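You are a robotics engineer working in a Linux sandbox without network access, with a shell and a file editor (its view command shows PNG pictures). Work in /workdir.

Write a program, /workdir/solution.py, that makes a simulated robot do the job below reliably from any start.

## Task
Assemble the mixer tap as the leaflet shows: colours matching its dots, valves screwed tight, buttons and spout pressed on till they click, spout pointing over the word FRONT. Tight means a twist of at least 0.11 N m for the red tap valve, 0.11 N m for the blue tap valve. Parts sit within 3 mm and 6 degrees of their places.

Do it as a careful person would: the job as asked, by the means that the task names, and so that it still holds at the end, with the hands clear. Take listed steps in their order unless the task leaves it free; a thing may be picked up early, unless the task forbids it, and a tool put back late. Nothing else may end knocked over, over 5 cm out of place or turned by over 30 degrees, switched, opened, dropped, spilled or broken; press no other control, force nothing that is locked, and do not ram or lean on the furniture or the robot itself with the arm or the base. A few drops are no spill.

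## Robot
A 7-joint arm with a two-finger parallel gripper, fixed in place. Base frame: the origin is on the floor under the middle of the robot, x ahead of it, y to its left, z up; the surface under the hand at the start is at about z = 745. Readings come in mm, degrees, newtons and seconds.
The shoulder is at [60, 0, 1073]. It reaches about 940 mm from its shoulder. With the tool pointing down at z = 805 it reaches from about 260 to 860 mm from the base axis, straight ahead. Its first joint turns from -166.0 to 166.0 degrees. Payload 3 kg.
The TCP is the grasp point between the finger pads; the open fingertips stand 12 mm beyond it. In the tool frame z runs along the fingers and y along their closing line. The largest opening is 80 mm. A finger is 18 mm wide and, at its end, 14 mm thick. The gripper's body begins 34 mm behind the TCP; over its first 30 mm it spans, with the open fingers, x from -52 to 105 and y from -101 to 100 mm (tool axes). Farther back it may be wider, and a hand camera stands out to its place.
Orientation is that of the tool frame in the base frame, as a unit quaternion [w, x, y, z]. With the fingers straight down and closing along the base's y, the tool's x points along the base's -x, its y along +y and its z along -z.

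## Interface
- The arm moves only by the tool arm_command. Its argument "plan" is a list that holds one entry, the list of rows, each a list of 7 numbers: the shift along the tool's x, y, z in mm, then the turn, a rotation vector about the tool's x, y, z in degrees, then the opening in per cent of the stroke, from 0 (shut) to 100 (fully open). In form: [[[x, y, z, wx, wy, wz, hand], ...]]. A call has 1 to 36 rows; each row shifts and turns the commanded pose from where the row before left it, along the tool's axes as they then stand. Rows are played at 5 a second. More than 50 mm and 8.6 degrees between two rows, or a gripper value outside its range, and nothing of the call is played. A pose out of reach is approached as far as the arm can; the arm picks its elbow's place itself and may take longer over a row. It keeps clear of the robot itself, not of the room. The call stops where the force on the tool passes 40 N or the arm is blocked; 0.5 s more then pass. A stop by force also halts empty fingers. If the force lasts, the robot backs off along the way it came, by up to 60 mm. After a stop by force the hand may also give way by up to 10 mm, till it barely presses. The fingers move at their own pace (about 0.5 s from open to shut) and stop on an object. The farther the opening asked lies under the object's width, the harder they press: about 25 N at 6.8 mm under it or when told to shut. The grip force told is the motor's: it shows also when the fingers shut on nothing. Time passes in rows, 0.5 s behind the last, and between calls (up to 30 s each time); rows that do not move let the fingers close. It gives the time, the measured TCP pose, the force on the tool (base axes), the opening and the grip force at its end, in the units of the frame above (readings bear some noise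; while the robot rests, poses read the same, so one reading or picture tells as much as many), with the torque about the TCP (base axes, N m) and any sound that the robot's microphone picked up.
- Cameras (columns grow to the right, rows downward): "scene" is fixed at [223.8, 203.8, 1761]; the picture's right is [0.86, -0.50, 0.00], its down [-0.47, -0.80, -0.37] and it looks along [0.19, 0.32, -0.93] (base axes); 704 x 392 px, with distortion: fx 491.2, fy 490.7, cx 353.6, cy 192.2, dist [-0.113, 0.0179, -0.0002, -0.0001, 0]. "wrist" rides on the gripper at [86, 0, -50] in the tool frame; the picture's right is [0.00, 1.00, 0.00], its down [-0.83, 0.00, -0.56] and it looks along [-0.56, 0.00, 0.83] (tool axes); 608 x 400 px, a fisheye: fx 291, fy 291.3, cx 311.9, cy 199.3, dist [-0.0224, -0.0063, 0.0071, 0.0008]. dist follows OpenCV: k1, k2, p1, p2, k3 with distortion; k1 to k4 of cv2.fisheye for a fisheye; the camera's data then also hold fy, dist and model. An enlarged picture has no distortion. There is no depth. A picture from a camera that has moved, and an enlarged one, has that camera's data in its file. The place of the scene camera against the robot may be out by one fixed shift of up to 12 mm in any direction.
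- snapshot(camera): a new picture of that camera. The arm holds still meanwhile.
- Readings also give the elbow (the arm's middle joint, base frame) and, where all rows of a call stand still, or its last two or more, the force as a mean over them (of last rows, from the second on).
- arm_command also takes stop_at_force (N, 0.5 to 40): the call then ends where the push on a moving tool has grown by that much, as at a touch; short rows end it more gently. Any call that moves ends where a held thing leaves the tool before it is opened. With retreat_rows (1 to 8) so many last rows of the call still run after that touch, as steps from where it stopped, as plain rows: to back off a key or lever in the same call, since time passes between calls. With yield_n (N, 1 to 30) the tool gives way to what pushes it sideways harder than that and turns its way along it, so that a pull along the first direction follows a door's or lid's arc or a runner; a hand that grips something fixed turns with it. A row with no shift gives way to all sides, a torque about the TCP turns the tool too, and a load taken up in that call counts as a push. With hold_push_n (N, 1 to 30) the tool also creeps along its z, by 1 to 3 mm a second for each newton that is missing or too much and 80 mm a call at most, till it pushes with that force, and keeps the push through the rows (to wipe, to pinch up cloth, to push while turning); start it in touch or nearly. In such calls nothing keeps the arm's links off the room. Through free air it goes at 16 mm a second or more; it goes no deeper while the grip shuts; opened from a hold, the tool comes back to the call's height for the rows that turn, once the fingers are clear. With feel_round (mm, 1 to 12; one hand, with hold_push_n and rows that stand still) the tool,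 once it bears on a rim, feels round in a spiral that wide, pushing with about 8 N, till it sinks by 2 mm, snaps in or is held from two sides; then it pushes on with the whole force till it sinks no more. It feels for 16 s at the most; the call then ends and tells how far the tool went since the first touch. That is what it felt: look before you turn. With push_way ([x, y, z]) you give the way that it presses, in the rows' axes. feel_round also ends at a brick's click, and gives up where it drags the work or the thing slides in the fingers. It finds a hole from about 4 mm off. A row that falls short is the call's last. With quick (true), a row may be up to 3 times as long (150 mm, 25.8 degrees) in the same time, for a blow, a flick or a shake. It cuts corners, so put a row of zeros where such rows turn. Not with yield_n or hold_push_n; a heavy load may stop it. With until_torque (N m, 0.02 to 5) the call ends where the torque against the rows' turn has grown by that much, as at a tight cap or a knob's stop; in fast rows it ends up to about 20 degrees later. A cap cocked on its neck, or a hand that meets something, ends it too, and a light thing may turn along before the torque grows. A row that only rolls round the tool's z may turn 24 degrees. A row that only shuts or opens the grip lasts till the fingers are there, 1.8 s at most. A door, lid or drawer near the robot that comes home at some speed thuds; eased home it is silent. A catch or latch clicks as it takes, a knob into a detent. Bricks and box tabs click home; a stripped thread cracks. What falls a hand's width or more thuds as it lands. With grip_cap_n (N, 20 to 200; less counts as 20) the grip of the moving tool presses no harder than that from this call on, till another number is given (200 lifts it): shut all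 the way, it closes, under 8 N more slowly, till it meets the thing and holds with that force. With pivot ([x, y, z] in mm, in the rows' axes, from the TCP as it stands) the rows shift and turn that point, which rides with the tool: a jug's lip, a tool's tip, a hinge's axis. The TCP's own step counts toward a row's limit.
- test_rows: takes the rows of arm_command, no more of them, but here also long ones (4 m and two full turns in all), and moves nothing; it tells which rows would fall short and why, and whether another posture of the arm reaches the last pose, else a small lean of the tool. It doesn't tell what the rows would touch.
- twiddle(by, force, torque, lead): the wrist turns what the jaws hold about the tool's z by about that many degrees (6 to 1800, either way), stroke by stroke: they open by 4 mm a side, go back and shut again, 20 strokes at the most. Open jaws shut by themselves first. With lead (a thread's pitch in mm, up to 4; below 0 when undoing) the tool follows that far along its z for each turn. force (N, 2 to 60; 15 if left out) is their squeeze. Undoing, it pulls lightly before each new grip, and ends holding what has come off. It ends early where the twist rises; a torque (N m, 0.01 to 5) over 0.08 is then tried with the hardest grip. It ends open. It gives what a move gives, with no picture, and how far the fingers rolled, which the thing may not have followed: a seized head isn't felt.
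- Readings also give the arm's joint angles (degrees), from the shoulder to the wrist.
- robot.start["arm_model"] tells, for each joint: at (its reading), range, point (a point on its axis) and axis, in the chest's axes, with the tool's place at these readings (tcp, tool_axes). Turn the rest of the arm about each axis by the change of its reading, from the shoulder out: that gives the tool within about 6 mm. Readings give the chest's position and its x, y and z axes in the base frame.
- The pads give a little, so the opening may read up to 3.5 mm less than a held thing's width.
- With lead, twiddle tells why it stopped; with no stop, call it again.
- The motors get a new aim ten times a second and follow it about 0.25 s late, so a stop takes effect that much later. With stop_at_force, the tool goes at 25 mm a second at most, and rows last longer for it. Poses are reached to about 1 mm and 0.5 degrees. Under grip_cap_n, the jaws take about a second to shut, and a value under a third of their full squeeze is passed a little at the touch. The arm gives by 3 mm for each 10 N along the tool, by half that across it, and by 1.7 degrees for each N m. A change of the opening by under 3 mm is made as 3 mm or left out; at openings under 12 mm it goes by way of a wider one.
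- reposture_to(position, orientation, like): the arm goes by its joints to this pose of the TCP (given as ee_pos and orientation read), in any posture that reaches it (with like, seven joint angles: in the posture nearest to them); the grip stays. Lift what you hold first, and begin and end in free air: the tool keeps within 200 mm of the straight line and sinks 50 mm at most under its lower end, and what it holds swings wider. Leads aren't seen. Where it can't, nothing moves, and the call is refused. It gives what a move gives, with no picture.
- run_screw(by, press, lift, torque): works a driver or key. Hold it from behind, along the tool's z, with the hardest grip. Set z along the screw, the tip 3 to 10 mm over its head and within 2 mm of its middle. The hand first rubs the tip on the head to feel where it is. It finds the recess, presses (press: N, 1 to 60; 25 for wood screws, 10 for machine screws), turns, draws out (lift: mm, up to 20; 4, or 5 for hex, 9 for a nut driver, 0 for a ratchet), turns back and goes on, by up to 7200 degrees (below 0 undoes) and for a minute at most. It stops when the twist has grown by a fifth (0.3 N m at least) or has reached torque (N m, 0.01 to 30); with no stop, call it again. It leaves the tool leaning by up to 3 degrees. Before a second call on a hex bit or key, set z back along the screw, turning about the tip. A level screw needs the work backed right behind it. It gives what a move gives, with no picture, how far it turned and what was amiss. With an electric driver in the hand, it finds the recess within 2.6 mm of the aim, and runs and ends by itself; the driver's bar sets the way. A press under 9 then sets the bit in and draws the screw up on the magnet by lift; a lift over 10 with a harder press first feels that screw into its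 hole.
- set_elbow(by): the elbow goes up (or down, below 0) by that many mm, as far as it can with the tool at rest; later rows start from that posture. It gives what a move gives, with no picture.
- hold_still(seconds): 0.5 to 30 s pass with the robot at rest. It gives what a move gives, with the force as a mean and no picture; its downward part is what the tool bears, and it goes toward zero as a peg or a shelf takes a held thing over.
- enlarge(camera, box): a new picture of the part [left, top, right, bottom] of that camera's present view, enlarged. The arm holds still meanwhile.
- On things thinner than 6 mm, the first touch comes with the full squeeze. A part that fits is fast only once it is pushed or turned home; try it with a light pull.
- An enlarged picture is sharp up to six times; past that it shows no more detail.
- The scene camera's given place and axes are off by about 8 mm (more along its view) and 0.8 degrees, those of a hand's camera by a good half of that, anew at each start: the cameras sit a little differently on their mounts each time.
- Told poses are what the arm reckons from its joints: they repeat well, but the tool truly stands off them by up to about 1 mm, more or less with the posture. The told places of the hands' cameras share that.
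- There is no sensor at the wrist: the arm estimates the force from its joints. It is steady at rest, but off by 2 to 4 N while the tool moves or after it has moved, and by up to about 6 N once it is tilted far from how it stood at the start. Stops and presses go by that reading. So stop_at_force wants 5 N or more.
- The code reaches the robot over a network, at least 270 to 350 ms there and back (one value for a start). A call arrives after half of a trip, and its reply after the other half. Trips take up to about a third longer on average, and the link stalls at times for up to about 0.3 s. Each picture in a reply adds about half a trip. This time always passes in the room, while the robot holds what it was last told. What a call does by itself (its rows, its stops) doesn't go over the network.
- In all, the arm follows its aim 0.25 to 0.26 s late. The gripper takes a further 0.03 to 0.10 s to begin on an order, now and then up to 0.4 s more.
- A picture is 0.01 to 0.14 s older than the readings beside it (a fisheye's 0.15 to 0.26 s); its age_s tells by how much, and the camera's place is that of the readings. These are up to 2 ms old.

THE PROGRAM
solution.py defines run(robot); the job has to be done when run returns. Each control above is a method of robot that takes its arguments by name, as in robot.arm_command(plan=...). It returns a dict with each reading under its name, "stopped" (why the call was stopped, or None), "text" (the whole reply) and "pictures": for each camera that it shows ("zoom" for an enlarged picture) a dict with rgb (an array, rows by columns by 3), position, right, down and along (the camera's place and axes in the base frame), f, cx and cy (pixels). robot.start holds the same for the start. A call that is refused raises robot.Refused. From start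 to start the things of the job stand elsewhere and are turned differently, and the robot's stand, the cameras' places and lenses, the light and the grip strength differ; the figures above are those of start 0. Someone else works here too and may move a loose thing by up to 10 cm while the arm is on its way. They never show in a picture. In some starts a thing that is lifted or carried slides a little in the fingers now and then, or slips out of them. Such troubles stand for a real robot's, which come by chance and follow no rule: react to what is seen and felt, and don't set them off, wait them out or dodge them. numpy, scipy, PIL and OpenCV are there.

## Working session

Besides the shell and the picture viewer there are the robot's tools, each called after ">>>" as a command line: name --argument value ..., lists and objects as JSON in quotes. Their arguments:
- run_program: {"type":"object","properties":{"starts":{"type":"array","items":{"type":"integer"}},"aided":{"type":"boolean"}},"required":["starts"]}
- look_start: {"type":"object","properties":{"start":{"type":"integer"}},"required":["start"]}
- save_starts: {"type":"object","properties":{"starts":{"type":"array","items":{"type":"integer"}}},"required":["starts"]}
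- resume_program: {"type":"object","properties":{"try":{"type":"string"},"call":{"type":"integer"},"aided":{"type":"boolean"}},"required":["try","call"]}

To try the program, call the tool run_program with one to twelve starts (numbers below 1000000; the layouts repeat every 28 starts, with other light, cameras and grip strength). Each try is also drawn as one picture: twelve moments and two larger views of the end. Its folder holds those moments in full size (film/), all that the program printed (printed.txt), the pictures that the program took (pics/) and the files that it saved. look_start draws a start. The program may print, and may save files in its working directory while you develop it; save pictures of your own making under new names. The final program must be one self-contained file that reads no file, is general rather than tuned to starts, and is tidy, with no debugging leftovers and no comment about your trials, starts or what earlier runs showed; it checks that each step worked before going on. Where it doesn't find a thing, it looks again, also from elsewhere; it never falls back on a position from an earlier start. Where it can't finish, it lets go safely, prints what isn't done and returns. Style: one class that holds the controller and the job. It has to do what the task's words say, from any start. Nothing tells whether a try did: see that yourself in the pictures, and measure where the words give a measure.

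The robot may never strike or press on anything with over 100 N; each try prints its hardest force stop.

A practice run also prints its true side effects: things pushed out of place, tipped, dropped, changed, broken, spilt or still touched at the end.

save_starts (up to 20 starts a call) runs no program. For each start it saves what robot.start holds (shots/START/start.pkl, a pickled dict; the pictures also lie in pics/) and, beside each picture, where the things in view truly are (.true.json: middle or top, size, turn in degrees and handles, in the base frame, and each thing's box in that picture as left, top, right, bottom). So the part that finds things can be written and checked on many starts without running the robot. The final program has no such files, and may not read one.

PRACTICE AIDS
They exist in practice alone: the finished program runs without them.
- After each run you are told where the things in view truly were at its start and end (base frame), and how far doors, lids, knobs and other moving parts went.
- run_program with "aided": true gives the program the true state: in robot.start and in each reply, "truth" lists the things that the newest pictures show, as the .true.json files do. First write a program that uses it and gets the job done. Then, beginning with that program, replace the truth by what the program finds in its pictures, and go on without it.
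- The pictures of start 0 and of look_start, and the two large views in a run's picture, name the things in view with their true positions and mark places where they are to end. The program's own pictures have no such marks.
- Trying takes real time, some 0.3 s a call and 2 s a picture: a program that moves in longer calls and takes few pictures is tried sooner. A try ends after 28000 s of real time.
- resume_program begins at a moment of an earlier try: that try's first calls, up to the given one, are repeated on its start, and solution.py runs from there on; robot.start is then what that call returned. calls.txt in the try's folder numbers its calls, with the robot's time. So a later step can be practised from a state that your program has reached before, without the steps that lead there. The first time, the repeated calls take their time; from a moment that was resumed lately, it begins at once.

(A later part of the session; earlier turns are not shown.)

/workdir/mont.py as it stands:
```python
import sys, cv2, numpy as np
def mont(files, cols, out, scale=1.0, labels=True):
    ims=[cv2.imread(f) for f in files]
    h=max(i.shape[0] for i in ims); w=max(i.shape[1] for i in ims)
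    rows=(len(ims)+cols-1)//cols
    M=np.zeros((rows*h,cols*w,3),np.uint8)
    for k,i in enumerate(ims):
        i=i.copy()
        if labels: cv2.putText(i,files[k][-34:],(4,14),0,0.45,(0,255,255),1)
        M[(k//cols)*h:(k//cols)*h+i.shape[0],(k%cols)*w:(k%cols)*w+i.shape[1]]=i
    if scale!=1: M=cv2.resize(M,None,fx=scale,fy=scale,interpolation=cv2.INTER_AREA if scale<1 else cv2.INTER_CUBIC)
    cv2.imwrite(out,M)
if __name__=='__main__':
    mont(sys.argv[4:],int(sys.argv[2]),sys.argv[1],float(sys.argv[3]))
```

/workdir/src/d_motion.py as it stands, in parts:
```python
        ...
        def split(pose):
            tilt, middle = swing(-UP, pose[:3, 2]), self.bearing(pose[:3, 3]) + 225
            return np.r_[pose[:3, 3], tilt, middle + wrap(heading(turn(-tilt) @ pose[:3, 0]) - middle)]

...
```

>>> resume_program --try "021_start4" --call 96 --aided true

```text
start 4: the program ran to its end; ended at 1040 s after 5 calls; force stops 0; side effects: none; picture: runs/022_start4/film.png
truly, at the start (base frame, mm): tap shroud middle [256.0, 707.0, 784.0], turned -45.0 degrees; cross handle middle [714.0, 205.0, 781.0], turned -45.0 degrees; tap shroud middle [199.0, 764.0, 784.0], turned -45.0 degrees; cross handle middle [781.0, 272.0, 781.0], turned -45.0 degrees; red tap valve middle [210.0, 661.0, 788.0], turned -45.0 degrees; red index button middle [242.0, 806.0, 778.0], turned -45.0 degrees; blue tap valve middle [153.0, 718.0, 788.0], turned -45.0 degrees; blue index button middle [298.0, 749.0, 778.0], turned -45.0 degrees; tap spout middle [689.0, 314.0, 819.0], turned -45.0 degrees
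truly, at the end (base frame, mm): tap shroud middle [256.0, 707.0, 784.0], turned -45.0 degrees; cross handle middle [714.0, 205.0, 781.0], turned -45.0 degrees; tap shroud middle [199.0, 763.0, 784.0], turned -45.0 degrees; cross handle middle [781.0, 272.0, 781.0], turned -45.0 degrees; red tap valve middle [438.0, 501.0, 824.0], turned 13.0 degrees; red index button middle [242.0, 806.0, 778.0], turned -45.0 degrees; blue tap valve middle [562.0, 370.0, 824.0], turned 14.0 degrees; blue index button middle [298.0, 749.0, 778.0], turned -45.0 degrees; tap spout middle [689.0, 314.0, 819.0], turned -45.0 degrees; tap body middle [500.0, 435.0, 780.0], turned -46.0 degrees; mixer tap leaflet middle [706.0, 638.0, 878.0], turned -37.0 degrees; spout holder middle [725.0, 279.0, 781.0], turned -45.0 degrees
truly, parts that move: vice handle turns from 0 (shut) to 4900 (open) degrees: 0 at the start, 0 to 0 on the way, 0 at the end
[74.8, 32.2, -41.8, 109.7, 28.8, 48.8, 119.0] [171.0, 198.2, 1307.8] [561.5, 369.0, 902.3] [-0.004, 0.773, 0.635, 0.001]
yaw-az 42.458190668568676
the arm was stopped on its way: out of reach t: 1032.6
ee_pos: [525.2, 368.6, 964.3]
orientation: [-0.033, 0.887, 0.434, 0.155]
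force: [0.6, -0.4, 2.2]
torque: [-0.01, 0.02, -0.02]
opening: 80.1
grip_force: 0.1
joint angles: [116.4, 74.1, -92.8, 123.2, 88.5, 70.9, 118.5]
elbow: [-1.0, 307.9, 1162.8]
out of reach, approached as far as the arm can: row 10 (row 10: joint 7 at its end (1 is at the shoulder); short by 9.0 mm and 5.0 degrees)
join
[116.4, 74.1, -92.8, 123.2, 88.5, 70.9, 118.5] [-1.0, 307.9, 1162.8] [525.2, 368.6, 964.3] 14.463906372149836
the arm was stopped on its way: out of reach t: 1034.0
ee_pos: [523.0, 370.9, 964.8]
orientation: [-0.032, 0.886, 0.434, 0.158]
force: [2.7, 0.3, 1.8]
torque: [-0.13, 0.23, -0.02]
opening: 80.1
grip_force: 0.0
joint angles: [117.1, 72.7, -92.3, 123.5, 87.8, 69.2, 118.8]
elbow: [-2.9, 305.1, 1170.0]
out of reach, approached as far as the arm can: row 2 (row 2: joint 7 at its end (1 is at the shoulder); short by 4.0 mm and 3.0 degrees)
joints 
[117.1, 72.7, -92.3, 123.5, 87.8, 69.2, 118.8] [-2.9, 305.1, 1170.0] [523.0, 370.9, 964.8] 14.263947308223806
the arm was stopped on its way: out of reach t: 1035.2
ee_pos: [521.1, 372.0, 966.2]
orientation: [-0.037, 0.886, 0.433, 0.159]
force: [1.9, -0.9, 2.3]
torque: [0.09, 0.3, 0.14]
opening: 80.1
grip_force: 0.1
joint angles: [117.4, 72.4, -92.4, 123.7, 88.0, 69.2, 118.9]
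elbow: [-5.0, 303.8, 1172.0]
out of reach, approached as far as the arm can: row 2 (row 2: joint 7 at its end (1 is at the shoulder); short by 4.0 mm and 3.0 degrees)
joints al
[117.4, 72.4, -92.4, 123.7, 88.0, 69.2, 118.9] [-5.0, 303.8, 1172.0] [521.1, 372.0, 966.2] 13.898239605673922
t: 1039.4
ee_pos: [480.3, 419.7, 1000.0]
orientation: [0.001, -0.385, 0.923, 0.001]
force: [0.3, -0.2, 1.5]
torque: [0.02, 0.05, -0.04]
opening: 80.1
grip_force: 0.1
joint angles: [44.3, 11.9, 0.7, 114.0, -0.1, 53.8, -0.3]
elbow: [164.1, 103.0, 1365.0]
chest position: [-0.0, 0.1, 1073.0]
chest axes: [[1.0, 0.0, 0.0], [0.0, 1.0, 0.0], [0.0, 0.0, 1.0]]
```

```bash
cd /workdir && python3 mont.py pics/m1.png 3 1 runs/021_start4/pics/022_wrist.png $(ls runs/021_start15/pics/*wrist.png | tail -n +4 | head -3) $(ls runs/021_start5/pics/*wrist.png | tail -n 1) $(ls runs/021_start1/pics/*wrist.png | tail -n 1); python3 mont.py pics/m2.png 6 0.4 $(for i in $(seq 0 27); do ls shots/$i/pics/*scene.png; done); grep -h " target " runs/019_*/log.txt | python3 -c "
import sys,re,numpy as np
a=np.array([[float(x) for x in re.findall(r'-?\d+\.\d+',l.split('target')[1])[:4]] for l in sys.stdin]); print(len(a),a.mean(0),a.std(0),np.abs(a).max(0),a[:,3].min())"
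```

```text
57 [-0.07421053  0.00824561  0.          0.51421053] [0.22355146 0.22385085 0.         0.0781799 ] [0.89 0.52 0.   0.66] 0.35
```

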